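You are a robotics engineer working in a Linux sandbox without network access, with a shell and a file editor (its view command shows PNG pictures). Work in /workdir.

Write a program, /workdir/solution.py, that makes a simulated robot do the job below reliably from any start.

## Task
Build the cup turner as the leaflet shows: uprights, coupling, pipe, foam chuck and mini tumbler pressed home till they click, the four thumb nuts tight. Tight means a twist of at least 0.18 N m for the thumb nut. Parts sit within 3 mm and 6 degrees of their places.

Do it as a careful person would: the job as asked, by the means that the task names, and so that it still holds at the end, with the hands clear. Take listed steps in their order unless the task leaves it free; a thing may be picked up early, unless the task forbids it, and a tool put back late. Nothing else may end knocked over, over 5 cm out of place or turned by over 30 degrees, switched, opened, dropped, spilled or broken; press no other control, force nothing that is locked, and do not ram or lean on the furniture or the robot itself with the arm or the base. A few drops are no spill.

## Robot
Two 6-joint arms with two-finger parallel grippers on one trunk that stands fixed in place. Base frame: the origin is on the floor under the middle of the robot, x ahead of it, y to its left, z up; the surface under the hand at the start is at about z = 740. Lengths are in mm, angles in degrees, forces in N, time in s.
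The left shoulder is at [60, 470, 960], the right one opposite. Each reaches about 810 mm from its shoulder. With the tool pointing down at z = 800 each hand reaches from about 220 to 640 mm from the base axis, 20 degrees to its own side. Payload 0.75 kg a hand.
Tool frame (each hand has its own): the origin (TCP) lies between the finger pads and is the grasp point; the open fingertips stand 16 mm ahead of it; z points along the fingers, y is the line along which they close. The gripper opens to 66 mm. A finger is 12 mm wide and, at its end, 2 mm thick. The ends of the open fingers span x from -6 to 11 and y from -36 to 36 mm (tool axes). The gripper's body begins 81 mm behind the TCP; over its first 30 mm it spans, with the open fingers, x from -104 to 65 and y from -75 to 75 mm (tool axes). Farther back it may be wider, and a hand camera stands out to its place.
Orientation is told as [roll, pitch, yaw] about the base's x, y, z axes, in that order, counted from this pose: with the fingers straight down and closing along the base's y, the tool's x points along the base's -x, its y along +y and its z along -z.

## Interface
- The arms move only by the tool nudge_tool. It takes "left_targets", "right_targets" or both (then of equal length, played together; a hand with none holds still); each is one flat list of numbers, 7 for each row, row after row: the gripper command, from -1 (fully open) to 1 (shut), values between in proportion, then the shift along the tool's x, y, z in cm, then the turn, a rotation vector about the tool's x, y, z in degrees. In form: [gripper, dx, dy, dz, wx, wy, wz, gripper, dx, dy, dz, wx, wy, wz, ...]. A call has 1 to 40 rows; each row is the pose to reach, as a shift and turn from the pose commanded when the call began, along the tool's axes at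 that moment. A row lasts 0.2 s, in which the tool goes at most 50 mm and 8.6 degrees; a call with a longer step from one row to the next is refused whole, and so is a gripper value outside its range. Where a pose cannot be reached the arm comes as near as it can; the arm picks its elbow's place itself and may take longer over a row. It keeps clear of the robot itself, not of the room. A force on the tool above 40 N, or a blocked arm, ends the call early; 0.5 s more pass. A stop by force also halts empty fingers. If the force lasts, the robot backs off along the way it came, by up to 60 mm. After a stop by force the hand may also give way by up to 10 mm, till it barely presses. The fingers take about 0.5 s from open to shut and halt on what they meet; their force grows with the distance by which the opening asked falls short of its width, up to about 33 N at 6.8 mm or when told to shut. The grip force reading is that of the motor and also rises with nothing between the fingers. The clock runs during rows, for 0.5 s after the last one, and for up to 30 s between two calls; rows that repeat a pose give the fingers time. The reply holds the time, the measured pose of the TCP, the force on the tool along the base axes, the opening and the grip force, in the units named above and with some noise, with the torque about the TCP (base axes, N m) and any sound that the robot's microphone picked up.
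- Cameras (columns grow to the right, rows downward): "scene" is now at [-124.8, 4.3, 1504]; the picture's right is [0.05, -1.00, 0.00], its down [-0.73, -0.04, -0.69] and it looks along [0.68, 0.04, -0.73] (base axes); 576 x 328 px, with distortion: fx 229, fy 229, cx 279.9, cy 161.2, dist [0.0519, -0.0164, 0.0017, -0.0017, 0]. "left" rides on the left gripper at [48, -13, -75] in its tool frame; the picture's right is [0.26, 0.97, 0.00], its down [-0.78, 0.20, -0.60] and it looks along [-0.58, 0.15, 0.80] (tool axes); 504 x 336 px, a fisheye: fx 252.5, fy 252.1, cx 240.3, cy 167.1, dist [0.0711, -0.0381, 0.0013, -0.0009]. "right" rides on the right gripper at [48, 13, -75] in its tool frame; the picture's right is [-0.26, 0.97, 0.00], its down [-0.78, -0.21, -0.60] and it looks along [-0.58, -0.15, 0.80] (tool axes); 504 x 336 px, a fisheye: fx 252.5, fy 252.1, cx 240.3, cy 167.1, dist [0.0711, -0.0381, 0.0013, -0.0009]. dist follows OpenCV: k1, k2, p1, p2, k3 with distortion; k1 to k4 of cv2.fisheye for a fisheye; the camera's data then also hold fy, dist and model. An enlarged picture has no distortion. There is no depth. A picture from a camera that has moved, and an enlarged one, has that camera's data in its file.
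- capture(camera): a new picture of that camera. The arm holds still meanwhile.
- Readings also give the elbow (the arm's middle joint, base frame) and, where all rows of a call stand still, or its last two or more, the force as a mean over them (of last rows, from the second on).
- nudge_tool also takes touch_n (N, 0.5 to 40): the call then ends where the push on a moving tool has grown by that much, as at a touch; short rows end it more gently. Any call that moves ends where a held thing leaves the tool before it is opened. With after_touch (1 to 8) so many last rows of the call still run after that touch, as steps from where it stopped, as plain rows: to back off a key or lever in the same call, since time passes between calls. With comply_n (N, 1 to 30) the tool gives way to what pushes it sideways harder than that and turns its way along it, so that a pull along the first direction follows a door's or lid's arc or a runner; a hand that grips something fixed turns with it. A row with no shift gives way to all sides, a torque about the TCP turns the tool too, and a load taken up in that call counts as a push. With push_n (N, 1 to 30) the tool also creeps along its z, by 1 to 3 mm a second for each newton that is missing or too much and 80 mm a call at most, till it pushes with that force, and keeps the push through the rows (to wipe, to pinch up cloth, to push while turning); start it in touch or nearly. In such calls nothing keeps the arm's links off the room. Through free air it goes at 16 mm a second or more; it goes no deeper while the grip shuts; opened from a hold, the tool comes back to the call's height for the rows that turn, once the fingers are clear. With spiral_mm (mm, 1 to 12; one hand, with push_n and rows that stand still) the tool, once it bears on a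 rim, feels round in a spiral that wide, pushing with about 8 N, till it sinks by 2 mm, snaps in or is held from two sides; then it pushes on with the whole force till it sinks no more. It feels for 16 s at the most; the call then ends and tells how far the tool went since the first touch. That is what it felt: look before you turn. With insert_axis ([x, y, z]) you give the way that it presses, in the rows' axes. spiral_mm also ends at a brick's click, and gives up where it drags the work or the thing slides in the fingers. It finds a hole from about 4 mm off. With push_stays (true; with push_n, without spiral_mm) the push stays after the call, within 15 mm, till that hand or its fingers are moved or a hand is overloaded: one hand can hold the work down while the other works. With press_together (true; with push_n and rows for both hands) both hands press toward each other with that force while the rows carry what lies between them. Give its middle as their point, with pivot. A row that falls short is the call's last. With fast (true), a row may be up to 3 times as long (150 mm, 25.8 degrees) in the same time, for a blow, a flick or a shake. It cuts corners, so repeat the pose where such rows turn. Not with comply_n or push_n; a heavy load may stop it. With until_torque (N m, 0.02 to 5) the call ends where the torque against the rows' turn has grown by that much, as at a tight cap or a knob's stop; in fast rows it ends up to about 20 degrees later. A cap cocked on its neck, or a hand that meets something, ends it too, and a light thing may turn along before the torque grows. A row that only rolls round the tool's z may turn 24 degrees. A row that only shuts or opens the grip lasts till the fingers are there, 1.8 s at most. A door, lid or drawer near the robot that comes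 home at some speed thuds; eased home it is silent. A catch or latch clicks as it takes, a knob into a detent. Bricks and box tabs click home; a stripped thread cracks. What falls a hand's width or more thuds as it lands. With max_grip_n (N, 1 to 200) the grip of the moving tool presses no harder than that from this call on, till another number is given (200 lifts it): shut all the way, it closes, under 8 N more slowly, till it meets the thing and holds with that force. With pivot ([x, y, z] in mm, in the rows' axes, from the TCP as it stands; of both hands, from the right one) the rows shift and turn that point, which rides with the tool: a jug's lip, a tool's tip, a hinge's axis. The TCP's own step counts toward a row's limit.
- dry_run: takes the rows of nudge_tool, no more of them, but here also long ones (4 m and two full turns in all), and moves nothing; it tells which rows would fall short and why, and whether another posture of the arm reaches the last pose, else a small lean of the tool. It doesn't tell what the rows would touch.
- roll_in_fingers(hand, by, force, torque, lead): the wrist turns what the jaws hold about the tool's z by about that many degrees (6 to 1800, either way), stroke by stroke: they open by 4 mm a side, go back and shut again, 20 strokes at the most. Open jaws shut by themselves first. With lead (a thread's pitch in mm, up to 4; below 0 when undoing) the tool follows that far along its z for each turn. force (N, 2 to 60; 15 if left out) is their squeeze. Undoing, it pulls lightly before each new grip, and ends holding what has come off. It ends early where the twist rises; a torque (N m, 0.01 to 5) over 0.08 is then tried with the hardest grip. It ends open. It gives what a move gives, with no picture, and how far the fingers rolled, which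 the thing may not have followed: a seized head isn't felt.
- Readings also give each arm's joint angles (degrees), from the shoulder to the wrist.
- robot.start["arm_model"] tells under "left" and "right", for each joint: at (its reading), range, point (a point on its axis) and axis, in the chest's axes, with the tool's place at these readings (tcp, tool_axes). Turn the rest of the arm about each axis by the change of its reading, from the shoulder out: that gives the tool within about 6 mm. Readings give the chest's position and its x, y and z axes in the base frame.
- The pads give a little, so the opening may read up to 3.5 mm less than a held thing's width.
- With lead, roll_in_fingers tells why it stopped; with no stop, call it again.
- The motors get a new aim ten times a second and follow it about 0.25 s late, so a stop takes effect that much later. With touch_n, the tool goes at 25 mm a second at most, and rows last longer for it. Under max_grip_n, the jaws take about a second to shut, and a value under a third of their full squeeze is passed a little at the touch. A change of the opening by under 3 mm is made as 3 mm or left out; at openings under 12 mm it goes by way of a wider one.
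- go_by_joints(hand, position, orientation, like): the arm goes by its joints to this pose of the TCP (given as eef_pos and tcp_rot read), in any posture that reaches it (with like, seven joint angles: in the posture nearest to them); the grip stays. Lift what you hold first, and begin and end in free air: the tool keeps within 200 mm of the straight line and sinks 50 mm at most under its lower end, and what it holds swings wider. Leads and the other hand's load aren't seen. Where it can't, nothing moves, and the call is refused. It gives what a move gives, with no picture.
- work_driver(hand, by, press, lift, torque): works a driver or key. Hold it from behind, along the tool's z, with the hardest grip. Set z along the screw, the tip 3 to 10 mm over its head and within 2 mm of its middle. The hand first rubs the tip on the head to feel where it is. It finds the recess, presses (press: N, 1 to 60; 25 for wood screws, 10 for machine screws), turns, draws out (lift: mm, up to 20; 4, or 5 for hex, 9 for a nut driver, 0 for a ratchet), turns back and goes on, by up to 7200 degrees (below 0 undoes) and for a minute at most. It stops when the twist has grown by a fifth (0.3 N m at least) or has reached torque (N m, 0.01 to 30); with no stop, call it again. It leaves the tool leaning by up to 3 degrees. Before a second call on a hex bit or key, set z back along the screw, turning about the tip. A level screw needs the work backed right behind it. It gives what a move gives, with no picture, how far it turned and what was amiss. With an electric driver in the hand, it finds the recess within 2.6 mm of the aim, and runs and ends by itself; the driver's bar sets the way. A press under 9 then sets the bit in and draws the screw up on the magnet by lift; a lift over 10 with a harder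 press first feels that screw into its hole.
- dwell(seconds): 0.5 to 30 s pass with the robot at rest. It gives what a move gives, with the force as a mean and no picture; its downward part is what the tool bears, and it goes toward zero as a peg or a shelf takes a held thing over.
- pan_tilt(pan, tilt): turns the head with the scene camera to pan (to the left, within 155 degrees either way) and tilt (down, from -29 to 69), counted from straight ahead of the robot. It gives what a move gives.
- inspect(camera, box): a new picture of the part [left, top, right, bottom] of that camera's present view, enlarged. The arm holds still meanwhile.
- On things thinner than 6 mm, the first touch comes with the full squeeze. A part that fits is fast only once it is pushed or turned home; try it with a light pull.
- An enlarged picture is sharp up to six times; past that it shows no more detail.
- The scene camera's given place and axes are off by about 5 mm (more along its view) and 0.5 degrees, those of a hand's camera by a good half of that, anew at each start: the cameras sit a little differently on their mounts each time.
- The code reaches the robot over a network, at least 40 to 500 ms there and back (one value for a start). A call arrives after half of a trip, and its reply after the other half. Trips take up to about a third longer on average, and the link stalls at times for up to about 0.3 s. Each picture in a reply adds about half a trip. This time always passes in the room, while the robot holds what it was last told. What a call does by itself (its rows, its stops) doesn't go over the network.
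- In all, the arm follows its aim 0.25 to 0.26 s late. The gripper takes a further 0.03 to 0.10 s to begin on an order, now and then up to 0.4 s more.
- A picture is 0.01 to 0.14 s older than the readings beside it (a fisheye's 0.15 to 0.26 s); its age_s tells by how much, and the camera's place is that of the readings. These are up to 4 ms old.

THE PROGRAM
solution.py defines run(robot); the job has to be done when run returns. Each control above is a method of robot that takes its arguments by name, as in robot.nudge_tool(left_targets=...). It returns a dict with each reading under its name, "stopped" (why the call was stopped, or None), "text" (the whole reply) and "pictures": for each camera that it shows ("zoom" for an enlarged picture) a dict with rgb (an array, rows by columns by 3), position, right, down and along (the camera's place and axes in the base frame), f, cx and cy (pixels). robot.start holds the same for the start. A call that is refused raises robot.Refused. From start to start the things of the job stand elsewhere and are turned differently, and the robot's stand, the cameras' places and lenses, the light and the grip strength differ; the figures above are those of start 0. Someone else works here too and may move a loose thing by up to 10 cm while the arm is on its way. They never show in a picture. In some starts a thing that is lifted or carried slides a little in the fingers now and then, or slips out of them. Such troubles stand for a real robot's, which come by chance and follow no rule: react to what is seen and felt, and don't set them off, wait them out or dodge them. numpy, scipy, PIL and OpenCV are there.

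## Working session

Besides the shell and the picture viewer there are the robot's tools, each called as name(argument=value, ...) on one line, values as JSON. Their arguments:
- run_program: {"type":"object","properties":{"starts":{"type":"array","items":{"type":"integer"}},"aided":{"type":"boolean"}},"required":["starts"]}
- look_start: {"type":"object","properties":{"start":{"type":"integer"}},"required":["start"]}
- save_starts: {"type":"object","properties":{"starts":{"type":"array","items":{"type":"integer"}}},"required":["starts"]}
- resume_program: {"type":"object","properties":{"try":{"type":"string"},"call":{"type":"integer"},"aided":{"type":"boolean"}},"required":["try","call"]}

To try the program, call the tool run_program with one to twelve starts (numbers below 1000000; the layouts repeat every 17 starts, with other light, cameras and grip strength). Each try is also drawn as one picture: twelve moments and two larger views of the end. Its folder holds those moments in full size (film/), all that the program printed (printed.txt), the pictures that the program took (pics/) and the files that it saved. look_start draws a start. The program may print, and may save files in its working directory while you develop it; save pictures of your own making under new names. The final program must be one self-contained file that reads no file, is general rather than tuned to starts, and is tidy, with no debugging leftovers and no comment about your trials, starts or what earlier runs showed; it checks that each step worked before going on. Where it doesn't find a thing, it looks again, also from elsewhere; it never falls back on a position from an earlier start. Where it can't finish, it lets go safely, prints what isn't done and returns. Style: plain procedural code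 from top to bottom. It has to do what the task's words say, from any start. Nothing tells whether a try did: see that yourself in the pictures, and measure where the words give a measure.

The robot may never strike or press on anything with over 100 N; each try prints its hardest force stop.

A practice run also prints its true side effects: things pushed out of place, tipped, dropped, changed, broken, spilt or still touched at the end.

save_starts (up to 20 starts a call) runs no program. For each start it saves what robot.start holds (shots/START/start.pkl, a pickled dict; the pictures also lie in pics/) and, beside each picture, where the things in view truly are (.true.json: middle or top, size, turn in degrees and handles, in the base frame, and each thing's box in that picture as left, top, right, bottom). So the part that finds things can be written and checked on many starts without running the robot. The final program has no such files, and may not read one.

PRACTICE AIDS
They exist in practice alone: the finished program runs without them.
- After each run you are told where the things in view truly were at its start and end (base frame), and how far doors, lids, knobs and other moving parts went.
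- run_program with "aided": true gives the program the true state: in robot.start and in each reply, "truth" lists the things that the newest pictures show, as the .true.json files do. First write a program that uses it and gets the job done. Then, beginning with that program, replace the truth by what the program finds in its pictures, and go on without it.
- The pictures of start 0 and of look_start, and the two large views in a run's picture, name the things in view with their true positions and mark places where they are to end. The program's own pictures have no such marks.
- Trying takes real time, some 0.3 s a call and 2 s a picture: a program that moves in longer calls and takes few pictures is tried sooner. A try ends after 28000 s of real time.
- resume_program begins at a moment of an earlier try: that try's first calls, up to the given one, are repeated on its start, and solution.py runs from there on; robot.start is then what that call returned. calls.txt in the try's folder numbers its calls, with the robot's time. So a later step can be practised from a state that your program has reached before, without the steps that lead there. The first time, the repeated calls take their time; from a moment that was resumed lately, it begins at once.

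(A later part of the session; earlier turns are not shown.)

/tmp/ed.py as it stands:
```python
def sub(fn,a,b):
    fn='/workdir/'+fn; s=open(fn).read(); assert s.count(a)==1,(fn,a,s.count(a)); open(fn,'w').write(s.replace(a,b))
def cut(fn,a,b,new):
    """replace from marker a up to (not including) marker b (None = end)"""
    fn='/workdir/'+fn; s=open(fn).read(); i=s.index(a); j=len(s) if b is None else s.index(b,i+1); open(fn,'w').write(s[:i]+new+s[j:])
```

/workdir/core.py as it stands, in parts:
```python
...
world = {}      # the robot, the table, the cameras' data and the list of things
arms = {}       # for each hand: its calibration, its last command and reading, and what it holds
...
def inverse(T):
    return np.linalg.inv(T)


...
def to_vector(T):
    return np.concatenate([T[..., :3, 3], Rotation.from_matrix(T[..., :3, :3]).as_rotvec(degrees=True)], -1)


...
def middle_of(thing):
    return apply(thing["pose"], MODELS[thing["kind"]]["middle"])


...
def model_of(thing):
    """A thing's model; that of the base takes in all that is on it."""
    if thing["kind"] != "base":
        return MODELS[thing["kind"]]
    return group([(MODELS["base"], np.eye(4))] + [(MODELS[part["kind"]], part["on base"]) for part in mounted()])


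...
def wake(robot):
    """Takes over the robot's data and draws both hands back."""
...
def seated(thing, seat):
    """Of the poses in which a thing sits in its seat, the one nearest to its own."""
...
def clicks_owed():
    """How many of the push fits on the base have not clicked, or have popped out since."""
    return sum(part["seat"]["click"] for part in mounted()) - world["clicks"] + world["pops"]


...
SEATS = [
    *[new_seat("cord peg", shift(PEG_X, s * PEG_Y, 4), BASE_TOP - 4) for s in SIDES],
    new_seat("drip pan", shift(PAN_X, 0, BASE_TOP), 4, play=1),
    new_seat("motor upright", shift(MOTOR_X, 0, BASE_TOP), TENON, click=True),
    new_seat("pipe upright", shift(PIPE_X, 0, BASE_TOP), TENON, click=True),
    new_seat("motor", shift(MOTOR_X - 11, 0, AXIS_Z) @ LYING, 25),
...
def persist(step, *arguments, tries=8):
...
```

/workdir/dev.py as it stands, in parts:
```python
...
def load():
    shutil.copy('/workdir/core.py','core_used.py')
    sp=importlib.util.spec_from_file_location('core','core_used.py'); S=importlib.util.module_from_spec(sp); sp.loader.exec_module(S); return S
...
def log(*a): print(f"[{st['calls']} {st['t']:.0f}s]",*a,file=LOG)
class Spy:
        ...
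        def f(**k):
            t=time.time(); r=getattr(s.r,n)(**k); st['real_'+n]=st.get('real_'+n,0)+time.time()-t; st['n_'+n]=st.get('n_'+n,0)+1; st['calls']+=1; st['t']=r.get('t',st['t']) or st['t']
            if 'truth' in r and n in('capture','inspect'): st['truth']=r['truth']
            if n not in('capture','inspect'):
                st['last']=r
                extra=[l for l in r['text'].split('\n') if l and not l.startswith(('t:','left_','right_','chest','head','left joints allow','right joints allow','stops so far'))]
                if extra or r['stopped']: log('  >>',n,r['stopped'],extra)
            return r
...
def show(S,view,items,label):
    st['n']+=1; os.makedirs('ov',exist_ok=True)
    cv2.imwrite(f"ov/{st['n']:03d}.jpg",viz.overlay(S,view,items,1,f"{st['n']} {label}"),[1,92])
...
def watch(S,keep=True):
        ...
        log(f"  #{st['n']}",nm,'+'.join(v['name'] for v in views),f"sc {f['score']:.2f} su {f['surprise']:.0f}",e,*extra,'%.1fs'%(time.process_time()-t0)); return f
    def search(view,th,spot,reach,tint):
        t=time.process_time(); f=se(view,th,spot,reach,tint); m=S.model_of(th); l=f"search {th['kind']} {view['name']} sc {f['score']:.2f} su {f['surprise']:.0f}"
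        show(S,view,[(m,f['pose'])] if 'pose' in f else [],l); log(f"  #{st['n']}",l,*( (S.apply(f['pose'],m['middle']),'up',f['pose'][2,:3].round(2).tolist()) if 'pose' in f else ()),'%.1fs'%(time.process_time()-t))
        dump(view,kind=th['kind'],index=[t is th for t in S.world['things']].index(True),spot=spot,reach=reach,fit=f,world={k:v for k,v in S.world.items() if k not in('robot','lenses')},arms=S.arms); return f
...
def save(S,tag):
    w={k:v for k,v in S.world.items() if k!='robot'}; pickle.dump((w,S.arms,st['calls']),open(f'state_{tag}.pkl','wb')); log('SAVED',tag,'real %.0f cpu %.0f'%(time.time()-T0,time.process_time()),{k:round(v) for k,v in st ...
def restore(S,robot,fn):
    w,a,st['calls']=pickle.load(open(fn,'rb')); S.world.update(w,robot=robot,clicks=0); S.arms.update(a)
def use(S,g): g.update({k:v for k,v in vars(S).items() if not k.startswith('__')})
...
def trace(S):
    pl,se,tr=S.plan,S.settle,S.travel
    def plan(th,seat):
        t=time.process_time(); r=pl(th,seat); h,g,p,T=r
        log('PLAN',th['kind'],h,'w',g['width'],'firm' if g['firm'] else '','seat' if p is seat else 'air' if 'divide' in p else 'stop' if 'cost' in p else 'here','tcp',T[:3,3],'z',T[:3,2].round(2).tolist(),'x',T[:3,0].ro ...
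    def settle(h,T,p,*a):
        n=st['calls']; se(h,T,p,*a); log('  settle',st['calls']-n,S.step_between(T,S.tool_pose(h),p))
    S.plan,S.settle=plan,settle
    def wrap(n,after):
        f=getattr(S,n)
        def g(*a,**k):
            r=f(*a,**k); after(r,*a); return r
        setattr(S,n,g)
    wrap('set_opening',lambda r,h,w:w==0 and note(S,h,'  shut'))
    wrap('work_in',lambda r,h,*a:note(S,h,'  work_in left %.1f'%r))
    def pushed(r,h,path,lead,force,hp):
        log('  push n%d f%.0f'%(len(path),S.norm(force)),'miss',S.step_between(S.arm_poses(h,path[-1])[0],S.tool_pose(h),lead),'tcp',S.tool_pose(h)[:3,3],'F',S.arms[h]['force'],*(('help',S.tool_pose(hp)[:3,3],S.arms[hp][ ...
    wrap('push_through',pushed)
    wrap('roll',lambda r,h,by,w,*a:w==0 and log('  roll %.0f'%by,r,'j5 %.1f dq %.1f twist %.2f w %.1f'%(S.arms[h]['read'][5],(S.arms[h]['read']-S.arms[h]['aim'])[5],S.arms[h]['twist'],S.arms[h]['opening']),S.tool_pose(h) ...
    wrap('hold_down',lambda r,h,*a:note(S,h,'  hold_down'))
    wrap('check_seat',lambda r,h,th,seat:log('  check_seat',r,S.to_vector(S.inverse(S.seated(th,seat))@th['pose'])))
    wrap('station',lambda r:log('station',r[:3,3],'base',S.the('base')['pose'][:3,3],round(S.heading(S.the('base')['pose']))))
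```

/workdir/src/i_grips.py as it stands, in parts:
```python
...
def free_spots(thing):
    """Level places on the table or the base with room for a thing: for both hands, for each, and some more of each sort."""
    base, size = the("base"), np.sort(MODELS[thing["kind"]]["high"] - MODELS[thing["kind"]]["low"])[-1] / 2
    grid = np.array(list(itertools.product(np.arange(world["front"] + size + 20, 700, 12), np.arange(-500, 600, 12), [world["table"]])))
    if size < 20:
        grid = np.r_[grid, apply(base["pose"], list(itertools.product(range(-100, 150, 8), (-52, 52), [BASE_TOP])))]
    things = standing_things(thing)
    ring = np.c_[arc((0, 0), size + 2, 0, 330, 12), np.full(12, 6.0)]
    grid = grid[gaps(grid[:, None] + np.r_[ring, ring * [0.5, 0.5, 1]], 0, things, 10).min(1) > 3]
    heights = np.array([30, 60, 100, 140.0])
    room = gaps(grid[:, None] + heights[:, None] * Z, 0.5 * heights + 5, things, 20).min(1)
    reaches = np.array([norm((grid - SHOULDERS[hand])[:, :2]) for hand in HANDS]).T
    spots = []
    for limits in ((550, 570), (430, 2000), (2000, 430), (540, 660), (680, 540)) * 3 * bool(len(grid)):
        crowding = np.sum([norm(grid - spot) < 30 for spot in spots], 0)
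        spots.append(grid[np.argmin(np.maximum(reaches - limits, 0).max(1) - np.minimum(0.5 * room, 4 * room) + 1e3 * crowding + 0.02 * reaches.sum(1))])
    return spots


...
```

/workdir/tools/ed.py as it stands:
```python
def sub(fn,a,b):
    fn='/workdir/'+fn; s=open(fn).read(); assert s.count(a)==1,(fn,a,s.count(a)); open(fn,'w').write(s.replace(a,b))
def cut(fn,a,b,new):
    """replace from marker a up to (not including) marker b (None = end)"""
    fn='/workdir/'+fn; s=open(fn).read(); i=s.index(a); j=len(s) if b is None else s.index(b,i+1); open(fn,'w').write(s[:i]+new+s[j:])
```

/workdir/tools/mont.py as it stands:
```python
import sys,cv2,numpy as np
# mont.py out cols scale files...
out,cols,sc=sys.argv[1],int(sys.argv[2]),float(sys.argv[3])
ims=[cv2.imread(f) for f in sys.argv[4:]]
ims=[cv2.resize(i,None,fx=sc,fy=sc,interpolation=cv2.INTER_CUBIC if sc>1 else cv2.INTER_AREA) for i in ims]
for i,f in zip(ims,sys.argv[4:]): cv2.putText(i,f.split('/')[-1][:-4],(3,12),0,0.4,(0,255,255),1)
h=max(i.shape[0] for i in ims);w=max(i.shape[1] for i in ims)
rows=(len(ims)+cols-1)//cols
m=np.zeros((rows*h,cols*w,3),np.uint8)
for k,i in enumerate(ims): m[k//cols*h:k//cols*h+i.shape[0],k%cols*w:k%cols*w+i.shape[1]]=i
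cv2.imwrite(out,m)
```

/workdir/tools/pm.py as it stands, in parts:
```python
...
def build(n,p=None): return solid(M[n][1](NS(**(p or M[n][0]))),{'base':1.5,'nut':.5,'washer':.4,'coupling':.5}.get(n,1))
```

```bash
cd /workdir; cat > /tmp/e1.py <<'E'
from ed import *
sub('src/i_grips.py','''range(-100, 150, 8), (-52, 52)''','''range(-100, 150, 8), (-53, 53)''')
sub('src/i_grips.py','''np.full(12, 6.0)]''','''np.full(12, 7.5)]''')
cut('dev.py','''    def search(view,th,spot,reach,tint):''','''        show(S,view,[(m,f['pose'])] if''','''    def search(view,th,spot,reach,*fits):
        t=time.process_time(); f=se(view,th,spot,reach,*fits); m=S.model_of(th); l=f"search {th['kind']} {view['name']} sc {f['score']:.2f} su {f['surprise']:.0f} ov {f.get('overlap',0):.2f}"
''')
sub('dev.py','''S.world.update(w,robot=robot,clicks=0)''','''S.world.update(w,robot=robot)''')
sub('dev.py','''    wrap('check_seat',lambda r,h,th,seat:log('  check_seat',r,S.to_vector(S.inverse(S.seated(th,seat))@th['pose'])))
''','''    wrap('look_in_seat',lambda r,th,seat:log('  look_in_seat',r['sits'],'%.2f'%r['score'],S.to_vector(S.inverse(S.seated(th,seat))@r['pose'])))
    wrap('press_home',lambda r,seat:log('  press_home',seat['kind'],'owed',S.clicks_owed()))
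    wrap('set_aside',lambda r,p:log('  set_aside',p['kind'],S.middle_of(p)))
    wrap('calibrate',lambda r:log('calibrated',{h:S.arms[h]['offsets'].round(1).tolist() for h in S.HANDS},'table %.1f front %.0f'%(S.world['table'],S.world['front'])))
    wrap('survey_parts',lambda r:log('surveyed',*['\\n     %s %s up %s%s'%(t['kind'],S.middle_of(t).round(),t['pose'][2,:3].round(1),' LOST'*t['lost']) for t in S.world['things'] if t['pose'] is not None]))
    S.print=lambda *a:(log('PRINT',*a),print(f"[{st['calls']} {st['t']:.0f}s]",*a))
''')
sub('dev.py','''wrap('station',lambda r:''','''wrap('station',lambda r,*a:''')
s=open('/workdir/dev.py').read()
s+='''
def drive(S,robot,first=0,last=20,skip=True,state=None):
    """the program's run(), with saved states; a seat that fails is skipped"""
    import traceback
    try:
        if state: restore(S,robot,state); relink(S)
        else: S.wake(robot); S.persist(S.survey,tries=2); save(S,0)
        for k in range(first,last):
            log('=== SEAT',k,S.SEATS[k]['kind'])
            try: S.persist(S.next_step,S.SEATS[k:],tries=5)
            except S.Setback as e:
                S.print('FAILED seat',k,S.SEATS[k]['kind'],e)
                if not skip or k in (3,4,5,11,12): break
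                for step in (S.draw_back,S.put_away):
                    for h in S.HANDS: step(h)
            save(S,k+1)
        for step in (S.draw_back,S.put_away,S.park):
            for h in S.HANDS: step(h)
    except Exception: S.print(traceback.format_exc())
    print('END',st['calls'],st['t'],'owed',S.clicks_owed(),'real %.0f cpu %.0f'%(time.time()-T0,time.process_time()))
def relink(S):
    for t in S.world['things']:
        if 'seat' in t: t['seat']=next(s for s in S.SEATS if s['kind']==t['seat']['kind'] and np.allclose(s['place'],t['seat']['place'],atol=3))
'''
open('/workdir/dev.py','w').write(s)
E
PYTHONPATH=/tmp python /tmp/e1.py; ./build.sh;  (python tools/fake.py 5 > /tmp/f1.txt 2>&1 &  python tools/fake.py 8 > /tmp/f2.txt 2>&1; wait); cat /tmp/f1.txt /tmp/f2.txt
cat > tools/mk.sh <<'E'
#!/bin/sh
# mk.sh 'args of drive' : writes a dev solution.py
cd /workdir; ./build.sh; cat > solution.py <<F
import sys; sys.path.insert(0,'/workdir'); import dev
def run(robot):
    S=dev.load(); dev.watch(S); dev.trace(S); dev.drive(S,dev.Spy(robot),$1)
F
E
chmod +x tools/mk.sh; tools/mk.sh 'last=3'
```

```text
5 t 1287 calls 408 pics 106 cpu 76 BASE [412.  82.] | cord peg R<0 R>air90 L<air90 L>seat0 | cord peg R<45 R>seat45 | drip pan R<15 R>seat15 | pipe upright L<15 L>seat15 | motor L<15 L>seat0 | thumb nut R<0 R>stop0 L<0 L>seat0 | thumb nut R<0 R>stop0 L<0 L>seat0 | pipe R<33 R>air33 L<air15 L>seat15 | thumb nut R<0 R>stop0 L<15 L>stop15 L<0 L>seat0 | thumb nut R<0 R>stop0 L<15 L>stop15 L<0 L>seat0 | foam chuck R<15 R>seat15 | tumbler R<15 R>seat15
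8 t 1253 calls 399 pics 104 cpu 60 BASE [362.  46.] | cord peg R<30 R>seat30 | cord peg R<15 R>seat15 | motor upright L<30 L>stop60 L<0 L>seat0 | thumb nut R<0 R>stop0 L<0 L>seat0 | thumb nut R<0 R>stop0 L<0 L>seat0 | pipe R<33 R>seat30 | thumb nut R<15 R>stop15 L<15 L>stop15 L<0 L>seat0 | thumb nut R<15 R>stop15 L<15 L>stop15 L<0 L>seat0
```

run_program(starts=[19,22,24,30])

```text
start 19: the program ran to its end; ended at 122 s after 57 calls; force stops 0; side effects: none; picture: runs/033_start19/film.png
truly, at the start (base frame, mm): turner base middle [455.0, 74.0, 753.0], turned 14.0 degrees; motor clamp middle [393.0, 484.0, 767.0], turned -86.0 degrees; thick washer middle [301.0, 478.0, 760.0], turned 94.0 degrees; thick washer middle [305.0, 424.0, 760.0], turned 94.0 degrees; pipe clamp middle [398.0, 412.0, 760.0], turned -86.0 degrees; thick washer middle [309.0, 370.0, 760.0], turned 94.0 degrees; thick washer middle [313.0, 317.0, 760.0], turned 94.0 degrees; gear motor middle [523.0, 343.0, 777.0], turned -177.0 degrees; drip pan middle [397.0, -200.0, 758.0], turned -90.0 degrees; cord peg middle [397.0, -306.0, 786.0], turned 90.0 degrees; cord peg middle [397.0, -342.0, 786.0], turned 90.0 degrees; motor upright middle [513.0, 492.0, 823.0], turned -86.0 degrees; thumb nut middle [327.0, -169.0, 762.0], turned 90.0 degrees; thumb nut middle [335.0, -234.0, 759.0], turned -80.0 degrees; pipe upright middle [518.0, 420.0, 816.0], turned -86.0 degrees; thumb nut middle [327.0, -277.0, 762.0], turned 90.0 degrees
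truly, at the end (base frame, mm): turner base middle [455.0, 74.0, 753.0], turned 14.0 degrees; motor clamp middle [393.0, 484.0, 767.0], turned -86.0 degrees; thick washer middle [301.0, 478.0, 760.0], turned 94.0 degrees; thick washer middle [305.0, 424.0, 760.0], turned 94.0 degrees; pipe clamp middle [398.0, 412.0, 760.0], turned -86.0 degrees; thick washer middle [309.0, 370.0, 760.0], turned 94.0 degrees; thick washer middle [313.0, 317.0, 760.0], turned 94.0 degrees; gear motor middle [523.0, 343.0, 777.0], turned -177.0 degrees; drip pan middle [397.0, -200.0, 758.0], turned -90.0 degrees; cord peg middle [397.0, -306.0, 786.0], turned 90.0 degrees; cord peg middle [397.0, -342.0, 786.0], turned 90.0 degrees; motor upright middle [513.0, 492.0, 823.0], turned -86.0 degrees; thumb nut middle [327.0, -169.0, 762.0], turned 90.0 degrees; thumb nut middle [335.0, -234.0, 759.0], turned -80.0 degrees; pipe upright middle [518.0, 420.0, 816.0], turned -86.0 degrees; thumb nut middle [327.0, -277.0, 762.0], turned 90.0 degrees
[57 93s] Traceback (most recent call last):
  File "/workdir/dev.py", line 98, in drive
    else: S.wake(robot); S.persist(S.survey,tries=2); save(S,0)
                         ~~~~~~~~~^^^^^^^^^^^^^^^^^^
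  File "/workdir/runs/033_start19/core_used.py", line 2112, in persist
    return step(*arguments)
  File "/workdir/runs/033_start19/core_used.py", line 2076, in survey
    survey_parts()
    ~~~~~~~~~~~~^^
  File "/workdir/dev.py", line 76, in g
    r=f(*a,**k); after(r,*a); return r
                 ~~~~~^^^^^^
  File "/workdir/dev.py", line 89, in <lambda>
    wrap('survey_parts',lambda r:log('surveyed',*['\n     %s %s up %s%s'%(t['kind'],S.middle_of(t).round(),t['pose'][2,:3].round(1),' LOST'*t['lost']) for t in S.world['things'] if t['pose'] is not None]))
                                                                                                                                    ~~~~~~~^~~~~~~~~~
TypeError: can't multiply sequence by non-int of type 'numpy.bool'

END 57 92.8 owed 0 real 197 cpu 37

start 22: the program ran to its end; ended at 101 s after 50 calls; force stops 0; side effects: none; picture: runs/033_start22/film.png
truly, at the start (base frame, mm): turner base middle [532.0, 120.0, 753.0], turned -91.0 degrees; motor clamp middle [536.0, 542.0, 767.0], turned -176.0 degrees; thick washer middle [423.0, 541.0, 760.0], turned 90.0 degrees; thick washer middle [423.0, 487.0, 760.0], turned 90.0 degrees; pipe clamp middle [515.0, 468.0, 760.0], turned -90.0 degrees; thick washer middle [423.0, 433.0, 760.0], turned 90.0 degrees; thick washer middle [423.0, 379.0, 760.0], turned 90.0 degrees; gear motor middle [635.0, 391.0, 777.0], turned 179.0 degrees; drip pan middle [504.0, -145.0, 758.0], turned -94.0 degrees; cord peg middle [497.0, -251.0, 786.0], turned 86.0 degrees; cord peg middle [495.0, -286.0, 786.0], turned 86.0 degrees; motor upright middle [635.0, 540.0, 823.0], turned -90.0 degrees; thumb nut middle [411.0, -100.0, 757.0],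 turned -148.0 degrees; thumb nut middle [432.0, -163.0, 762.0], turned 86.0 degrees; pipe upright middle [635.0, 468.0, 816.0], turned -90.0 degrees; thumb nut middle [455.0, -316.0, 749.0], turned -82.0 degrees
truly, at the end (base frame, mm): turner base middle [532.0, 120.0, 753.0], turned -91.0 degrees; motor clamp middle [536.0, 542.0, 767.0], turned -176.0 degrees; thick washer middle [423.0, 541.0, 760.0], turned 90.0 degrees; thick washer middle [423.0, 487.0, 760.0], turned 90.0 degrees; pipe clamp middle [515.0, 468.0, 760.0], turned -90.0 degrees; thick washer middle [423.0, 433.0, 760.0], turned 90.0 degrees; thick washer middle [423.0, 379.0, 760.0], turned 90.0 degrees; gear motor middle [635.0, 391.0, 777.0], turned 179.0 degrees; drip pan middle [504.0, -145.0, 758.0], turned -94.0 degrees; cord peg middle [497.0, -251.0, 786.0], turned 86.0 degrees; cord peg middle [495.0, -286.0, 786.0], turned 86.0 degrees; motor upright middle [635.0, 540.0, 823.0], turned -90.0 degrees; thumb nut middle [411.0, -100.0, 757.0], turned -148.0 degrees; thumb nut middle [432.0, -163.0, 762.0], turned 86.0 degrees; pipe upright middle [635.0, 468.0, 816.0], turned -90.0 degrees; thumb nut middle [455.0, -316.0, 749.0], turned -82.0 degrees
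[50 83s] Traceback (most recent call last):
  File "/workdir/dev.py", line 98, in drive
    else: S.wake(robot); S.persist(S.survey,tries=2); save(S,0)
                         ~~~~~~~~~^^^^^^^^^^^^^^^^^^
  File "/workdir/runs/033_start22/core_used.py", line 2112, in persist
    return step(*arguments)
  File "/workdir/runs/033_start22/core_used.py", line 2076, in survey
    survey_parts()
    ~~~~~~~~~~~~^^
  File "/workdir/dev.py", line 76, in g
    r=f(*a,**k); after(r,*a); return r
                 ~~~~~^^^^^^
  File "/workdir/dev.py", line 89, in <lambda>
    wrap('survey_parts',lambda r:log('surveyed',*['\n     %s %s up %s%s'%(t['kind'],S.middle_of(t).round(),t['pose'][2,:3].round(1),' LOST'*t['lost']) for t in S.world['things'] if t['pose'] is not None]))
                                                                                                                                    ~~~~~~~^~~~~~~~~~
TypeError: can't multiply sequence by non-int of type 'numpy.bool'

END 50 83.2 owed 0 real 168 cpu 33

start 24: the program ran to its end; ended at 149 s after 64 calls; force stops 0; side effects: none; picture: runs/033_start24/film.png
truly, at the start (base frame, mm): turner base middle [527.0, -2.0, 753.0], turned 63.0 degrees; motor clamp middle [529.0, 363.0, 767.0], turned -95.0 degrees; thick washer middle [423.0, 391.0, 760.0], turned 90.0 degrees; thick washer middle [423.0, 337.0, 760.0], turned 90.0 degrees; pipe clamp middle [515.0, 318.0, 760.0], turned -90.0 degrees; thick washer middle [423.0, 283.0, 760.0], turned 90.0 degrees; thick washer middle [423.0, 229.0, 760.0], turned 90.0 degrees; gear motor middle [635.0, 241.0, 777.0], turned 179.0 degrees; drip pan middle [497.0, -300.0, 758.0], turned -90.0 degrees; cord peg middle [497.0, -406.0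, 786.0], turned 90.0 degrees; cord peg middle [497.0, -442.0, 786.0], turned 90.0 degrees; motor upright middle [641.0, 524.0, 756.0], turned -130.0 degrees; thumb nut middle [402.0, -237.0, 757.0], turned -40.0 degrees; thumb nut middle [442.0, -321.0, 759.0], turned -162.0 degrees; pipe upright middle [635.0, 318.0, 816.0], turned -90.0 degrees; thumb nut middle [398.0, -372.0, 757.0], turned 3.0 degrees
truly, at the end (base frame, mm): turner base middle [527.0, -2.0, 753.0], turned 63.0 degrees; motor clamp middle [529.0, 363.0, 767.0], turned -95.0 degrees; thick washer middle [423.0, 391.0, 760.0], turned 90.0 degrees; thick washer middle [423.0, 337.0, 760.0], turned 90.0 degrees; pipe clamp middle [515.0, 318.0, 760.0], turned -90.0 degrees; thick washer middle [423.0, 283.0, 760.0], turned 90.0 degrees; thick washer middle [423.0, 229.0, 760.0], turned 90.0 degrees; gear motor middle [635.0, 241.0, 777.0], turned 179.0 degrees; drip pan middle [497.0, -300.0, 758.0], turned -90.0 degrees; cord peg middle [497.0, -406.0, 786.0], turned 90.0 degrees; cord peg middle [497.0, -442.0, 786.0], turned 90.0 degrees; motor upright middle [641.0, 524.0, 756.0], turned -130.0 degrees; thumb nut middle [402.0, -237.0, 757.0], turned -40.0 degrees; thumb nut middle [442.0, -321.0, 759.0], turned -162.0 degrees; pipe upright middle [635.0, 318.0, 816.0], turned -90.0 degrees; thumb nut middle [398.0, -372.0, 757.0], turned 3.0 degrees
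[64 149s] Traceback (most recent call last):
  File "/workdir/dev.py", line 98, in drive
    else: S.wake(robot); S.persist(S.survey,tries=2); save(S,0)
                         ~~~~~~~~~^^^^^^^^^^^^^^^^^^
  File "/workdir/runs/033_start24/core_used.py", line 2112, in persist
    return step(*arguments)
  File "/workdir/runs/033_start24/core_used.py", line 2076, in survey
    survey_parts()
    ~~~~~~~~~~~~^^
  File "/workdir/dev.py", line 76, in g
    r=f(*a,**k); after(r,*a); return r
                 ~~~~~^^^^^^
  File "/workdir/dev.py", line 89, in <lambda>
    wrap('survey_parts',lambda r:log('surveyed',*['\n     %s %s up %s%s'%(t['kind'],S.middle_of(t).round(),t['pose'][2,:3].round(1),' LOST'*t['lost']) for t in S.world['things'] if t['pose'] is not None]))
                                                                                                                                    ~~~~~~~^~~~~~~~~~
TypeError: can't multiply sequence by non-int of type 'numpy.bool'

END 64 148.6 owed 0 real 239 cpu 40

start 30: the program ran to its end; ended at 123 s after 62 calls; force stops 0; side effects: none; picture: runs/033_start30/film.png
truly, at the start (base frame, mm): turner base middle [591.0, 186.0, 753.0], turned 148.0 degrees; motor clamp middle [576.0, 550.0, 767.0], turned -40.0 degrees; pipe clamp middle [565.0, 468.0, 760.0], turned -90.0 degrees; thick washer middle [473.0, 379.0, 760.0], turned 90.0 degrees; gear motor middle [685.0, 391.0, 777.0], turned 179.0 degrees; drip pan middle [550.0, -158.0, 758.0], turned -89.0 degrees; cord peg middle [551.0, -264.0, 786.0], turned 91.0 degrees; cord peg middle [551.0, -300.0, 786.0], turned 91.0 degrees; motor upright middle [685.0, 540.0, 823.0], turned -90.0 degrees; thumb nut middle [473.0, -57.0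, 748.0], turned 154.0 degrees; thumb nut middle [410.0, -157.0, 748.0], turned 0.0 degrees; pipe upright middle [685.0, 468.0, 816.0], turned -90.0 degrees; thumb nut middle [481.0, -236.0, 762.0], turned 91.0 degrees; thumb nut middle [460.0, -286.0, 757.0], turned 152.0 degrees; brass coupling middle [565.0, 392.0, 770.0], turned 179.0 degrees; turner pipe middle [716.0, -204.0, 772.0], turned 0.0 degrees
truly, at the end (base frame, mm): turner base middle [591.0, 186.0, 753.0], turned 148.0 degrees; motor clamp middle [576.0, 550.0, 767.0], turned -40.0 degrees; pipe clamp middle [565.0, 468.0, 760.0], turned -90.0 degrees; thick washer middle [473.0, 379.0, 760.0], turned 90.0 degrees; gear motor middle [685.0, 391.0, 777.0], turned 179.0 degrees; drip pan middle [550.0, -158.0, 758.0], turned -89.0 degrees; cord peg middle [551.0, -264.0, 786.0], turned 91.0 degrees; cord peg middle [551.0, -300.0, 786.0], turned 91.0 degrees; motor upright middle [685.0, 540.0, 823.0], turned -90.0 degrees; thumb nut middle [473.0, -57.0, 748.0], turned 154.0 degrees; thumb nut middle [410.0, -157.0, 748.0], turned 0.0 degrees; pipe upright middle [685.0, 468.0, 816.0], turned -90.0 degrees; thumb nut middle [481.0, -236.0, 762.0], turned 91.0 degrees; thumb nut middle [460.0, -286.0, 757.0], turned 152.0 degrees; brass coupling middle [565.0, 392.0, 770.0], turned 179.0 degrees; turner pipe middle [716.0, -204.0, 772.0], turned 0.0 degrees
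[62 123s] Traceback (most recent call last):
  File "/workdir/dev.py", line 98, in drive
    else: S.wake(robot); S.persist(S.survey,tries=2); save(S,0)
                         ~~~~~~~~~^^^^^^^^^^^^^^^^^^
  File "/workdir/runs/033_start30/core_used.py", line 2112, in persist
    return step(*arguments)
  File "/workdir/runs/033_start30/core_used.py", line 2076, in survey
    survey_parts()
    ~~~~~~~~~~~~^^
  File "/workdir/dev.py", line 76, in g
    r=f(*a,**k); after(r,*a); return r
                 ~~~~~^^^^^^
  File "/workdir/dev.py", line 89, in <lambda>
    wrap('survey_parts',lambda r:log('surveyed',*['\n     %s %s up %s%s'%(t['kind'],S.middle_of(t).round(),t['pose'][2,:3].round(1),' LOST'*t['lost']) for t in S.world['things'] if t['pose'] is not None]))
                                                                                                                                    ~~~~~~~^~~~~~~~~~
TypeError: can't multiply sequence by non-int of type 'numpy.bool'

END 62 123.4 owed 0 real 208 cpu 36
```

```bash
cd /workdir; sed -i "s/' LOST'\*t\['lost'\]/' LOST'*bool(t['lost'])/" dev.py; cut -c1-150 runs/033_start24/log.txt | grep -v "fingers\|Traceback\|File\|~~\|^ " | head -90
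```

```text
[8 8s]   #1 search base scene sc 0.68 su 5 ov 0.55 [544.9   7.1 756.9] up [-0.0, -0.01, 1.0] 1.0s
[10 8s]   #2 search leaflet scene sc 0.08 su 1 ov 0.13 [1404.8 -950.1  870.8] up [0.0, 0.0, 1.0] 0.4s
[11 8s]   #3 search leaflet scene sc 0.78 su 5 ov 0.36 [958.6   3.4 868. ] up [0.0, -0.0, 1.0] 0.3s
[12 8s]   #4 search left tray scene sc 0.79 su 10 ov 0.37 [559.9 325.5 758.8] up [0.01, 0.0, 1.0] 0.8s
[13 8s]   #5 search right tray scene sc 0.68 su 3 ov 0.34 [ 558.  -342.9  756.9] up [-0.0, 0.0, 1.0] 1.1s
[14 8s]   #6 base scene sc 0.86 su 2 [-5.9  1.3  6.9  0.6 -0.3  0.6] 0.6s
[15 8s]   #7 left tray scene sc 0.87 su 1 [-2.3 -2.6  5.1 -0.4 -0.8 -0.3] 0.3s
[16 8s]   #8 right tray scene sc 0.71 su 1 [-0.  -1.3 -4.7 -0.6  1.7 -0.5] 0.3s
[18 25s]   #10 base left sc 0.68 su 3 [-18.9  -8.9 -16.1   2.7   1.2   1.7] 0.5s
[21 36s]   #12 base left sc 0.70 su 0 [ 1.4 -0.3 -0.   0.1 -0.1  0.5] 0.3s
[23 46s]   #14 base left sc 0.72 su 0 [ 0.6  0.6 -0.9  0.1  0.   0.1] 0.5s
[25 50s]   #16 base left sc 0.75 su 0 [-1.3  1.4 -1.3  0.3  0.2  0.1] 0.4s
[27 55s]   #18 left tray left sc 0.73 su 0 [ 0.8  2.   2.4 -0.8  0.2  0.2] 0.1s
[30 67s]   #20 base right sc 0.76 su 2 [ 7.4  9.2 10.4  2.2 -1.5 -2.6] 0.5s
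[33 78s]   #22 base right sc 0.81 su 0 [-0.7  0.4  0.2  0.3  0.1 -0.4] 0.8s
[35 89s]   #24 base right sc 0.73 su 0 [ 0.3 -0.9  0.3 -0.4 -0.4 -0.3] 0.4s
[37 92s]   #26 base right sc 0.79 su 0 [ 0.3 -0.3 -0.1  0.  -0.  -0. ] 0.4s
[39 99s]   #28 right tray right sc 0.75 su 1 [ 5.6  0.1 -0.2 -0.7 -0.2  0.6] 0.2s
[40 107s]   #29 base scene sc 0.86 su 0 [-0.7  0.5  2.1 -0.  -0.   0.2] 0.4s
[40 107s]   #30 left tray scene sc 0.88 su 0 [ 0.2 -0.1 -0.4 -0.2 -0.   0. ] 0.1s
[40 107s]   #31 right tray scene sc 0.70 su 2 [ 1.3 -1.  -2.7 -0.7  1.1 -0.1] 0.1s
[40 107s]   #32 base left sc 0.68 su 0 [ 0.2 -0.6 -0.2  0.3 -0.1  0.1] 0.2s
[40 107s]   #33 base left sc 0.70 su 0 [-0.  -0.5  0.6  0.2 -0.2 -0. ] 0.2s
[40 107s]   #34 base left sc 0.72 su 0 [ 0.2 -0.1 -0.4  0.  -0.1  0. ] 0.2s
[40 107s]   #35 base left sc 0.74 su 0 [-0.9  1.1 -0.9  0.4  0.1  0.1] 0.2s
[40 107s]   #36 left tray left sc 0.74 su 2 [ 0.3 -4.1 -0.8  0.9  0.2  0. ] 0.1s
[40 107s]   #37 base right sc 0.76 su 0 [-0.3  0.2 -0.6  0.1 -0.1  0. ] 0.2s
[40 107s]   #38 base right sc 0.80 su 0 [-0.2  0.2  0.   0.2 -0.  -0. ] 0.2s
[40 107s]   #39 base right sc 0.73 su 0 [-0.2 -0.2  0.3 -0.3 -0.4 -0.2] 0.2s
[40 107s]   #40 base right sc 0.79 su 0 [ 0.2 -0.3 -0.  -0.  -0.  -0. ] 0.3s
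[40 107s]   #41 right tray right sc 0.75 su 0 [ 0.4 -0.1 -0.  -0.7 -0.1  0. ] 0.1s
[40 107s] calibrated {'left': [0.3, -0.3, 0.2, -2.4, -0.5, 2.3], 'right': [-0.3, -0.1, 0.3, -1.4, 2.4, -0.2]} table 739.6 front 366
[41 107s]   #42 motor upright scene sc 0.07 su 0 [ 0.3  0.1  0.  -0.  -0.1  0.4] 0.2s
[41 107s]   #43 pipe upright scene sc 0.67 su 1 [ 1.9  0.7  0.1 -0.2 -0.1 -0.1] 0.2s
[41 107s]   #44 motor scene sc 0.54 su 0 [ 1.2 -0.   0.1  0.1 -0.  -0. ] 0.1s
[41 107s]   #45 coupling scene sc 0.27 su 1 [-1.7  0.2 -0.1  0.  -0.   0.2] 0.1s
[41 107s]   #46 motor clamp scene sc 0.20 su 1 [-0.7 -1.3 -0.1 -0.  -0.1  0.1] 0.2s
[41 107s]   #47 pipe clamp scene sc 0.82 su 1 [ 1.3  0.5  0.1  0.1 -0.1 -0.1] 0.1s
[41 107s]   #48 washer scene sc 0.73 su 0 [ 0.5  0.4  0.   0.1 -0.1  0. ] 0.1s
[41 107s]   #49 washer scene sc 0.75 su 0 [ 0.6  0.3  0.   0.1 -0.1 -0. ] 0.1s
[41 107s]   #50 washer scene sc 0.75 su 0 [ 0.5  0.2  0.   0.1 -0.1  0. ] 0.1s
[41 107s]   #51 washer scene sc 0.76 su 0 [ 0.6  0.1  0.   0.  -0.1 -0. ] 0.1s
[42 107s]   #52 drip pan scene sc 0.63 su 15 [ 7.4  0.   0.4  0.   0.4 -0.3] 0.4s
[42 107s]   #53 foam chuck scene sc 0.45 su 9 [ 5.9  1.   0.4 -0.1 -0.  -0.6] 0.2s
[42 107s]   #54 tumbler scene sc 0.63 su 22 [ 8.9 -0.3  0.7 -0.  -0.  -0.1] 0.2s
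[42 107s]   #55 pipe scene sc 0.64 su 24 [ 9.3 -0.6  0.7 -0.2  0.   0. ] 0.2s
[42 107s]   #56 cord peg scene sc 0.54 su 6 [ 3.8  3.   0.1 -0.   0.1  0.2] 0.1s
[42 107s]   #57 cord peg scene sc 0.53 su 6 [ 3.5  3.3  0.  -0.   0.1 -0.3] 0.1s
[42 107s]   #58 thumb nut scene sc 0.14 su 3 [ 3.2  0.5  0.1 -0.   0.  -0.5] 0.2s
[42 107s]   #59 thumb nut scene sc 0.20 su 3 [ 3.4  0.2  0.2 -0.  -0.   0.3] 0.3s
[42 107s]   #60 thumb nut scene sc 0.09 su 1 [ 1.7  0.1  0.1  0.   0.  -0.2] 0.3s
[42 107s]   #61 thumb nut scene sc 0.10 su 1 [ 0.4 -1.4  0.1  0.   0.  -0.1] 0.2s
[46 107s]   #62 search motor upright scene sc 0.76 su 0 ov 0.34 [641.5 517.9 756.7] up [1.0, 0.0, -0.0] 2.1s
[47 107s]   #63 search motor clamp scene sc 0.85 su 0 ov 0.46 [531.1 358.6 764.9] up [0.01, -0.01, 1.0] 2.0s
[48 107s]   #64 search thumb nut scene sc 0.76 su 0 ov 0.81 [ 399.6 -244.7  755.1] up [-0.07, 0.02, 1.0] 1.4s
[49 107s]   #65 search thumb nut scene sc 0.70 su 4 ov 0.75 [ 441.6 -330.2  755. ] up [-0.34, -0.12, 0.93] 1.1s
[50 107s]   #66 search thumb nut scene sc 0.79 su 0 ov 0.77 [ 395.3 -380.8  754.8] up [-0.04, 0.03, 1.0] 1.5s
[51 107s]   #67 search thumb nut scene sc 0.66 su 1 ov 0.74 [ 387.1 -478.9  755.2] up [0.05, 0.17, 0.98] 0.8s
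[52 107s]   #68 search coupling scene sc 0.42 su 1 ov 0.18 [505.8 234.8 775.3] up [0.99, 0.0, -0.17] 0.5s
[53 107s]   #69 search coupling scene sc 0.25 su 1 ov 0.33 [803.9 -55.2 748.2] up [1.0, -0.01, 0.07] 0.4s
[54 107s]   #70 search coupling scene sc 0.21 su 1 ov 0.03 [586.3 124.1 773.7] up [0.99, -0.16, 0.01] 0.7s
[55 107s]   #71 search coupling scene sc 0.34 su 0 ov 0.25 [ 801.3 -182.7  748.3] up [1.0, 0.02, 0.03] 0.5s
[56 107s]   #72 search coupling scene sc 0.21 su 0 ov 0.15 [530.2 143.5 769.9] up [1.0, 0.0, -0.06] 0.8s
[57 107s]   #73 search coupling scene sc 0.14 su 0 ov 0.03 [492.8  61.4 769.7] up [1.0, -0.0, 0.02] 0.7s
[60 140s]   #74 search coupling left sc 0.26 su 0 ov 0.18 [799.9 -55.5 749.4] up [1.0, 0.0, 0.03] 0.7s
[61 140s]   #75 search coupling left sc 0.49 su 0 ov 0.45 [514.3 236.9 774.9] up [1.0, 0.03, 0.06] 0.7s
[62 140s]   #76 search coupling left sc 0.22 su 0 ov 0.06 [576.6 131.2 774.9] up [0.99, -0.0, -0.14] 0.6s
[63 140s]   #77 search coupling left sc 0.21 su 1 ov 0.02 [541.4 150.9 770.4] up [1.0, 0.05, 0.01] 0.6s
TypeError: can't multiply sequence by non-int of type 'numpy.bool'
```

```bash
cd /workdir/runs/033_start24; python ../../tools/mont.py /tmp/m.png 2 1.0 ov/031.jpg ov/055.jpg ov/041.jpg ov/045.jpg; for s in 19 22 30; do echo == $s; cut -c1-150 ../033_start$s/log.txt | sed -n '/calibrated/,$p' | grep -v "Traceback\|File\|~~\|^ " ; done
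```

```text
== 19
[40 93s] calibrated {'left': [0.2, -0.3, -0.0, -2.2, -0.1, -1.2], 'right': [-0.5, -0.4, 0.4, 0.4, 1.6, -2.3]} table 740.3 front 250
[41 93s]   #43 motor upright scene sc 0.59 su 2 [ 2.4  1.   0.2  0.1 -0.  -0.1] 0.3s
[41 93s]   #44 pipe upright scene sc 0.60 su 1 [ 2.1  0.5  0.1  0.2 -0.   0. ] 0.2s
[41 93s]   #45 motor scene sc 0.49 su 0 [ 1.1 -0.3  0.1  0.1  0.  -0.6] 0.2s
[41 93s]   #46 coupling scene sc 0.26 su 1 [-1.9  0.  -0.1 -0.  -0.  -0.1] 0.1s
[41 93s]   #47 motor clamp scene sc 0.78 su 2 [ 2.1  1.1  0.1  0.3 -0.1 -0.1] 0.2s
[41 93s]   #48 pipe clamp scene sc 0.79 su 1 [ 1.8  0.7  0.1  0.2  0.  -0. ] 0.2s
[41 93s]   #49 washer scene sc 0.74 su 1 [ 1.8  1.1  0.1  0.  -0.   0. ] 0.1s
[41 93s]   #50 washer scene sc 0.76 su 1 [ 1.6  0.6  0.1  0.1 -0.  -0. ] 0.1s
[41 93s]   #51 washer scene sc 0.77 su 1 [ 1.3  0.3  0.   0.1 -0.   0. ] 0.1s
[41 93s]   #52 washer scene sc 0.79 su 0 [ 1.2  0.1  0.   0.  -0.  -0. ] 0.1s
[42 93s]   #53 drip pan scene sc 0.59 su 2 [ 1.4 -1.9  0.1 -0.  -0.1 -0.2] 0.3s
[42 93s]   #54 foam chuck scene sc 0.60 su 2 [ 2.1 -1.9  0.1  0.1  0.   0. ] 0.1s
[42 93s]   #55 tumbler scene sc 0.66 su 1 [-0.3 -1.2  0.   0.1 -0.  -0.6] 0.1s
[42 93s]   #56 pipe scene sc 0.58 su 2 [-0.1 -2.8  0.   0.1 -0.  -0.4] 0.1s
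[42 93s]   #57 cord peg scene sc 0.62 su 0 [ 0.3 -0.6  0.   0.2 -0.1 -0. ] 0.1s
[42 93s]   #58 cord peg scene sc 0.69 su 0 [ 0.1 -0.4  0.   0.2 -0.1  0.1] 0.1s
[42 93s]   #59 thumb nut scene sc 0.21 su 1 [ 2.1 -0.8  0.1  0.   0.   0.1] 0.1s
[42 93s]   #60 thumb nut scene sc 0.16 su 0 [ 0.8 -0.9  0.  -0.  -0.  -0.6] 0.1s
[42 93s]   #61 thumb nut scene sc 0.19 su 0 [-0.4  0.9 -0.   0.1 -0.   0. ] 0.1s
[42 93s]   #62 thumb nut scene sc 0.18 su 0 [-0.9  0.7 -0.1 -0.  -0.   0.2] 0.1s
[46 93s]   #63 search thumb nut scene sc 0.59 su 1 ov 0.65 [ 322.3 -172.3  761. ] up [-0.07, 0.07, 0.99] 0.9s
[47 93s]   #64 search thumb nut scene sc 0.41 su 0 ov 0.61 [ 333.3 -239.7  762.7] up [0.05, 1.0, -0.07] 1.4s
[48 93s]   #65 search thumb nut scene sc 0.74 su 1 ov 0.59 [ 358.9 -338.6  755.3] up [-0.03, 0.04, 1.0] 1.7s
[49 93s]   #66 search thumb nut scene sc 0.41 su 0 ov 0.61 [ 333.2 -239.7  762.8] up [0.05, 1.0, -0.07] 1.5s
[50 93s]   #67 search thumb nut scene sc 0.65 su 1 ov 0.66 [ 321.9 -279.5  760.3] up [-0.04, 0.07, 1.0] 1.4s
[51 93s]   #68 search thumb nut scene sc 0.41 su 0 ov 0.62 [ 333.3 -239.8  762.7] up [0.06, 1.0, -0.07] 1.5s
[52 93s]   #69 search coupling scene sc 0.36 su 0 ov 0.42 [400.1 329.8 776.8] up [1.0, -0.0, 0.02] 0.9s
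[53 93s]   #70 search coupling scene sc 0.22 su 0 ov -0.03 [547.6 112.4 775.3] up [1.0, 0.0, 0.03] 0.8s
[54 93s]   #71 search coupling scene sc 0.17 su 0 ov 0.13 [ 443.9 -731.1  749.2] up [1.0, -0.08, -0.05] 0.4s
[55 93s]   #72 search coupling scene sc 0.30 su 0 ov 0.06 [537.4 142.9 775. ] up [1.0, -0.0, -0.03] 0.6s
[56 93s]   #73 search coupling scene sc 0.20 su 0 ov 0.01 [327.2  12.9 770. ] up [0.99, -0.01, 0.12] 0.8s
[57 93s]   #74 search coupling scene sc 0.27 su 0 ov -0.08 [291.2  80.5 771.4] up [1.0, 0.0, 0.0] 0.5s
TypeError: can't multiply sequence by non-int of type 'numpy.bool'

== 22
[38 83s] calibrated {'left': [-0.7, 0.0, -0.0, 1.8, 0.6, 0.5], 'right': [-1.0, 0.4, -1.2, 2.1, 3.6, -2.2]} table 739.6 front 344
[39 83s]   #42 motor upright scene sc 0.66 su 2 [ 2.8  0.4  0.2 -0.1  0.  -0.2] 0.2s
[39 83s]   #43 pipe upright scene sc 0.62 su 2 [2.4 0.1 0.2 0.3 0.1 0. ] 0.2s
[39 83s]   #44 motor scene sc 0.49 su 0 [ 1.  -0.7  0.   0.1 -0.  -0.1] 0.1s
[39 83s]   #45 coupling scene sc 0.46 su 2 [ 2.2  0.9  0.1 -0.1 -0.   0.7] 0.1s
[39 83s]   #46 motor clamp scene sc 0.03 su 0 [-1.2 -0.3 -0.1  0.   0.  -0.3] 0.2s
[39 83s]   #47 pipe clamp scene sc 0.83 su 2 [ 2.3  0.6  0.1  0.3  0.  -0.2] 0.2s
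[39 83s]   #48 washer scene sc 0.72 su 2 [ 2.7  1.4  0.2  0.  -0.  -0. ] 0.1s
[39 83s]   #49 washer scene sc 0.72 su 2 [ 2.4  0.9  0.1  0.  -0.   0. ] 0.1s
[39 83s]   #50 washer scene sc 0.71 su 1 [ 2.1  0.5  0.1  0.  -0.1 -0. ] 0.1s
[39 83s]   #51 washer scene sc 0.72 su 1 [ 1.7  0.2  0.1  0.  -0.  -0. ] 0.1s
[40 83s]   #52 drip pan scene sc 0.60 su 0 [ 0.  -1.2 -0.1  0.1 -0.1 -0.2] 0.2s
[40 83s]   #53 foam chuck scene sc 0.64 su 2 [ 0.8 -1.3  0.1  0.4 -0.   1.7] 0.1s
[40 83s]   #54 tumbler scene sc 0.57 su 1 [-1.8 -1.5 -0.   0.1 -0.  -0.4] 0.2s
[40 83s]   #55 pipe scene sc 0.59 su 2 [-1.7 -2.  -0.1  0.   0.  -0.5] 0.1s
[40 83s]   #56 cord peg scene sc 0.74 su 1 [-0.7 -1.1 -0.   0.1 -0.   0.2] 0.1s
[40 83s]   #57 cord peg scene sc 0.72 su 0 [-1.  -0.9 -0.1 -0.  -0.  -0.1] 0.1s
[40 83s]   #58 thumb nut scene sc 0.11 su 1 [ 1.7 -0.1  0.1  0.   0.  -0.3] 0.2s
[40 83s]   #59 thumb nut scene sc 0.20 su 0 [ 1.1 -0.7  0.1  0.   0.   0. ] 0.2s
[40 83s]   #60 thumb nut scene sc 0.18 su 2 [-2.1 -1.2 -0.1  0.  -0.   0.3] 0.2s
[40 83s]   #61 thumb nut scene sc 0.13 su 1 [-2.2 -0.8 -0.1  0.  -0.   0.1] 0.2s
[44 83s]   #62 search motor clamp scene sc 0.32 su 0 ov 0.20 [ 443.8 -592.   755.4] up [1.0, -0.02, 0.04] 1.1s
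[45 83s]   #63 search motor clamp scene sc 0.19 su 0 ov 0.14 [ 447.5 -714.2  757.8] up [0.02, 0.02, 1.0] 0.9s
[46 83s]   #64 search motor clamp scene sc 0.80 su 0 ov 0.35 [538.6 544.3 765.8] up [0.01, 0.01, 1.0] 1.6s
[47 83s]   #65 search thumb nut scene sc 0.79 su 0 ov 0.75 [ 392.1 -240.4  755.5] up [-0.03, 0.05, 1.0] 1.2s
[48 83s]   #66 search thumb nut scene sc 0.73 su 1 ov 0.71 [ 427.1 -163.2  760. ] up [-0.06, 0.04, 1.0] 1.1s
[49 83s]   #67 search thumb nut scene sc 0.72 su 0 ov 0.72 [406.4 -99.7 755.5] up [-0.09, -0.04, 1.0] 1.1s
[50 83s]   #68 search thumb nut scene sc 0.61 su 2 ov 0.67 [ 442.3 -311.   755.5] up [0.01, 0.24, 0.97] 1.4s
TypeError: can't multiply sequence by non-int of type 'numpy.bool'

== 30
[40 89s] calibrated {'left': [-0.7, 0.1, -0.3, 2.3, 0.7, -1.5], 'right': [0.7, 0.2, -0.8, -1.2, 0.2, -0.4]} table 740.1 front 406
[41 89s]   #43 motor upright scene sc 0.59 su 1 [ 1.7  1.3  0.2 -0.1 -0.1  0. ] 0.2s
[41 89s]   #44 pipe upright scene sc 0.64 su 2 [ 2.2  1.4  0.2 -0.1 -0.   0.1] 0.2s
[41 89s]   #45 motor scene sc 0.47 su 1 [ 1.4  0.5  0.1 -0.  -0.   0. ] 0.1s
[41 89s]   #46 coupling scene sc 0.21 su 0 [-0.5  0.8 -0.  -0.  -0.  -0.2] 0.1s
[41 89s]   #47 motor clamp scene sc 0.06 su 0 [ 1.2  0.   0.1 -0.  -0.   0.1] 0.2s
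[41 89s]   #48 pipe clamp scene sc 0.77 su 1 [ 1.8  0.8  0.1  0.1 -0.   0.1] 0.2s
[41 89s]   #49 washer scene sc 0.67 su 0 [ 1.1  0.3  0.1  0.1 -0.1  0. ] 0.1s
[41 89s]   #50 washer scene sc 0.70 su 1 [ 1.5  0.4  0.1  0.1 -0.  -0. ] 0.1s
[41 89s]   #51 washer scene sc 0.73 su 1 [ 1.7  0.5  0.1  0.  -0.1  0. ] 0.1s
[41 89s]   #52 washer scene sc 0.72 su 1 [ 1.9  0.3  0.1  0.1 -0.1 -0. ] 0.1s
[42 89s]   #53 drip pan scene sc 0.55 su 10 [ 6.3 -0.3  0.4  0.  -0.   0.5] 0.3s
[42 89s]   #54 foam chuck scene sc 0.33 su 0 [-0.   1.1  0.  -0.1 -0.  -0.6] 0.2s
[42 89s]   #55 tumbler scene sc 0.44 su 4 [ 3.8  0.1  0.3 -0.  -0.  -1.2] 0.2s
[42 89s]   #56 pipe scene sc 0.56 su 26 [ 9.7 -0.3  0.7 -0.1  0.   0.4] 0.2s
[42 89s]   #57 cord peg scene sc 0.45 su 2 [ 1.1  2.4 -0.  -0.1  0.  -0.1] 0.1s
[42 89s]   #58 cord peg scene sc 0.51 su 2 [ 1.7  2.3  0.  -0.2  0.1  0.1] 0.1s
[42 89s]   #59 thumb nut scene sc 0.15 su 4 [ 3.  -2.2  0.2  0.   0.1 -0. ] 0.2s
[42 89s]   #60 thumb nut scene sc 0.15 su 3 [ 3.  -1.4  0.2  0.   0.1  0.1] 0.1s
[42 89s]   #61 thumb nut scene sc 0.22 su 4 [ 4.1  0.7  0.2  0.  -0.   0. ] 0.1s
[42 89s]   #62 thumb nut scene sc 0.10 su 1 [-1.3  1.1 -0.1  0.  -0.   0.1] 0.2s
[46 89s]   #63 search motor clamp scene sc 0.27 su 0 ov 0.28 [ 497.7 -597.8  756.2] up [1.0, -0.0, 0.01] 1.2s
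[47 89s]   #64 search motor clamp scene sc 0.25 su 0 ov 0.20 [ 491.  -706.4  755.9] up [1.0, 0.01, 0.01] 1.3s
[48 89s]   #65 search motor clamp scene sc 0.76 su 0 ov 0.45 [572.3 553.5 766.4] up [-0.0, -0.0, 1.0] 1.4s
[49 89s]   #66 search thumb nut scene sc 0.67 su 1 ov 0.75 [ 409.3 -155.8  747.1] up [-0.05, 0.04, 1.0] 1.0s
[50 89s]   #67 search thumb nut scene sc 0.72 su 1 ov 0.70 [471.7 -57.1 746.3] up [-0.05, -0.05, 1.0] 0.9s
[51 89s]   #68 search thumb nut scene sc 0.78 su 0 ov 0.76 [ 486.2 -237.3  760.4] up [-0.03, -0.02, 1.0] 1.0s
[52 89s]   #69 search thumb nut scene sc 0.71 su 0 ov 0.79 [ 462.9 -286.1  759.4] up [-0.02, 0.04, 1.0] 1.5s
[53 89s]   #70 search coupling scene sc 0.30 su 1 ov 0.27 [552.1 393.4 776.8] up [0.98, -0.0, -0.2] 0.8s
[54 89s]   #71 search coupling scene sc 0.31 su 1 ov 0.10 [ 548.2 -744.4  749.5] up [1.0, 0.02, 0.01] 0.5s
[55 89s]   #72 search coupling scene sc 0.20 su 0 ov 0.05 [ 477.5 -681.2  748.9] up [1.0, -0.0, -0.02] 0.7s
[56 89s]   #73 search coupling scene sc 0.20 su 1 ov 0.05 [ 477.2 -650.8  748.7] up [1.0, -0.0, -0.09] 0.7s
[57 89s]   #74 search coupling scene sc 0.33 su 3 ov 0.09 [452.7 248.9 775.4] up [0.95, -0.01, -0.31] 0.6s
[58 89s]   #75 search coupling scene sc 0.29 su 2 ov 0.16 [485.1 305.5 771.4] up [0.96, -0.01, 0.28] 0.7s
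[61 118s]   #76 search coupling left sc 0.57 su 1 ov 0.35 [562.4 394.6 773.7] up [1.0, -0.1, -0.01] 0.7s
TypeError: can't multiply sequence by non-int of type 'numpy.bool'
```

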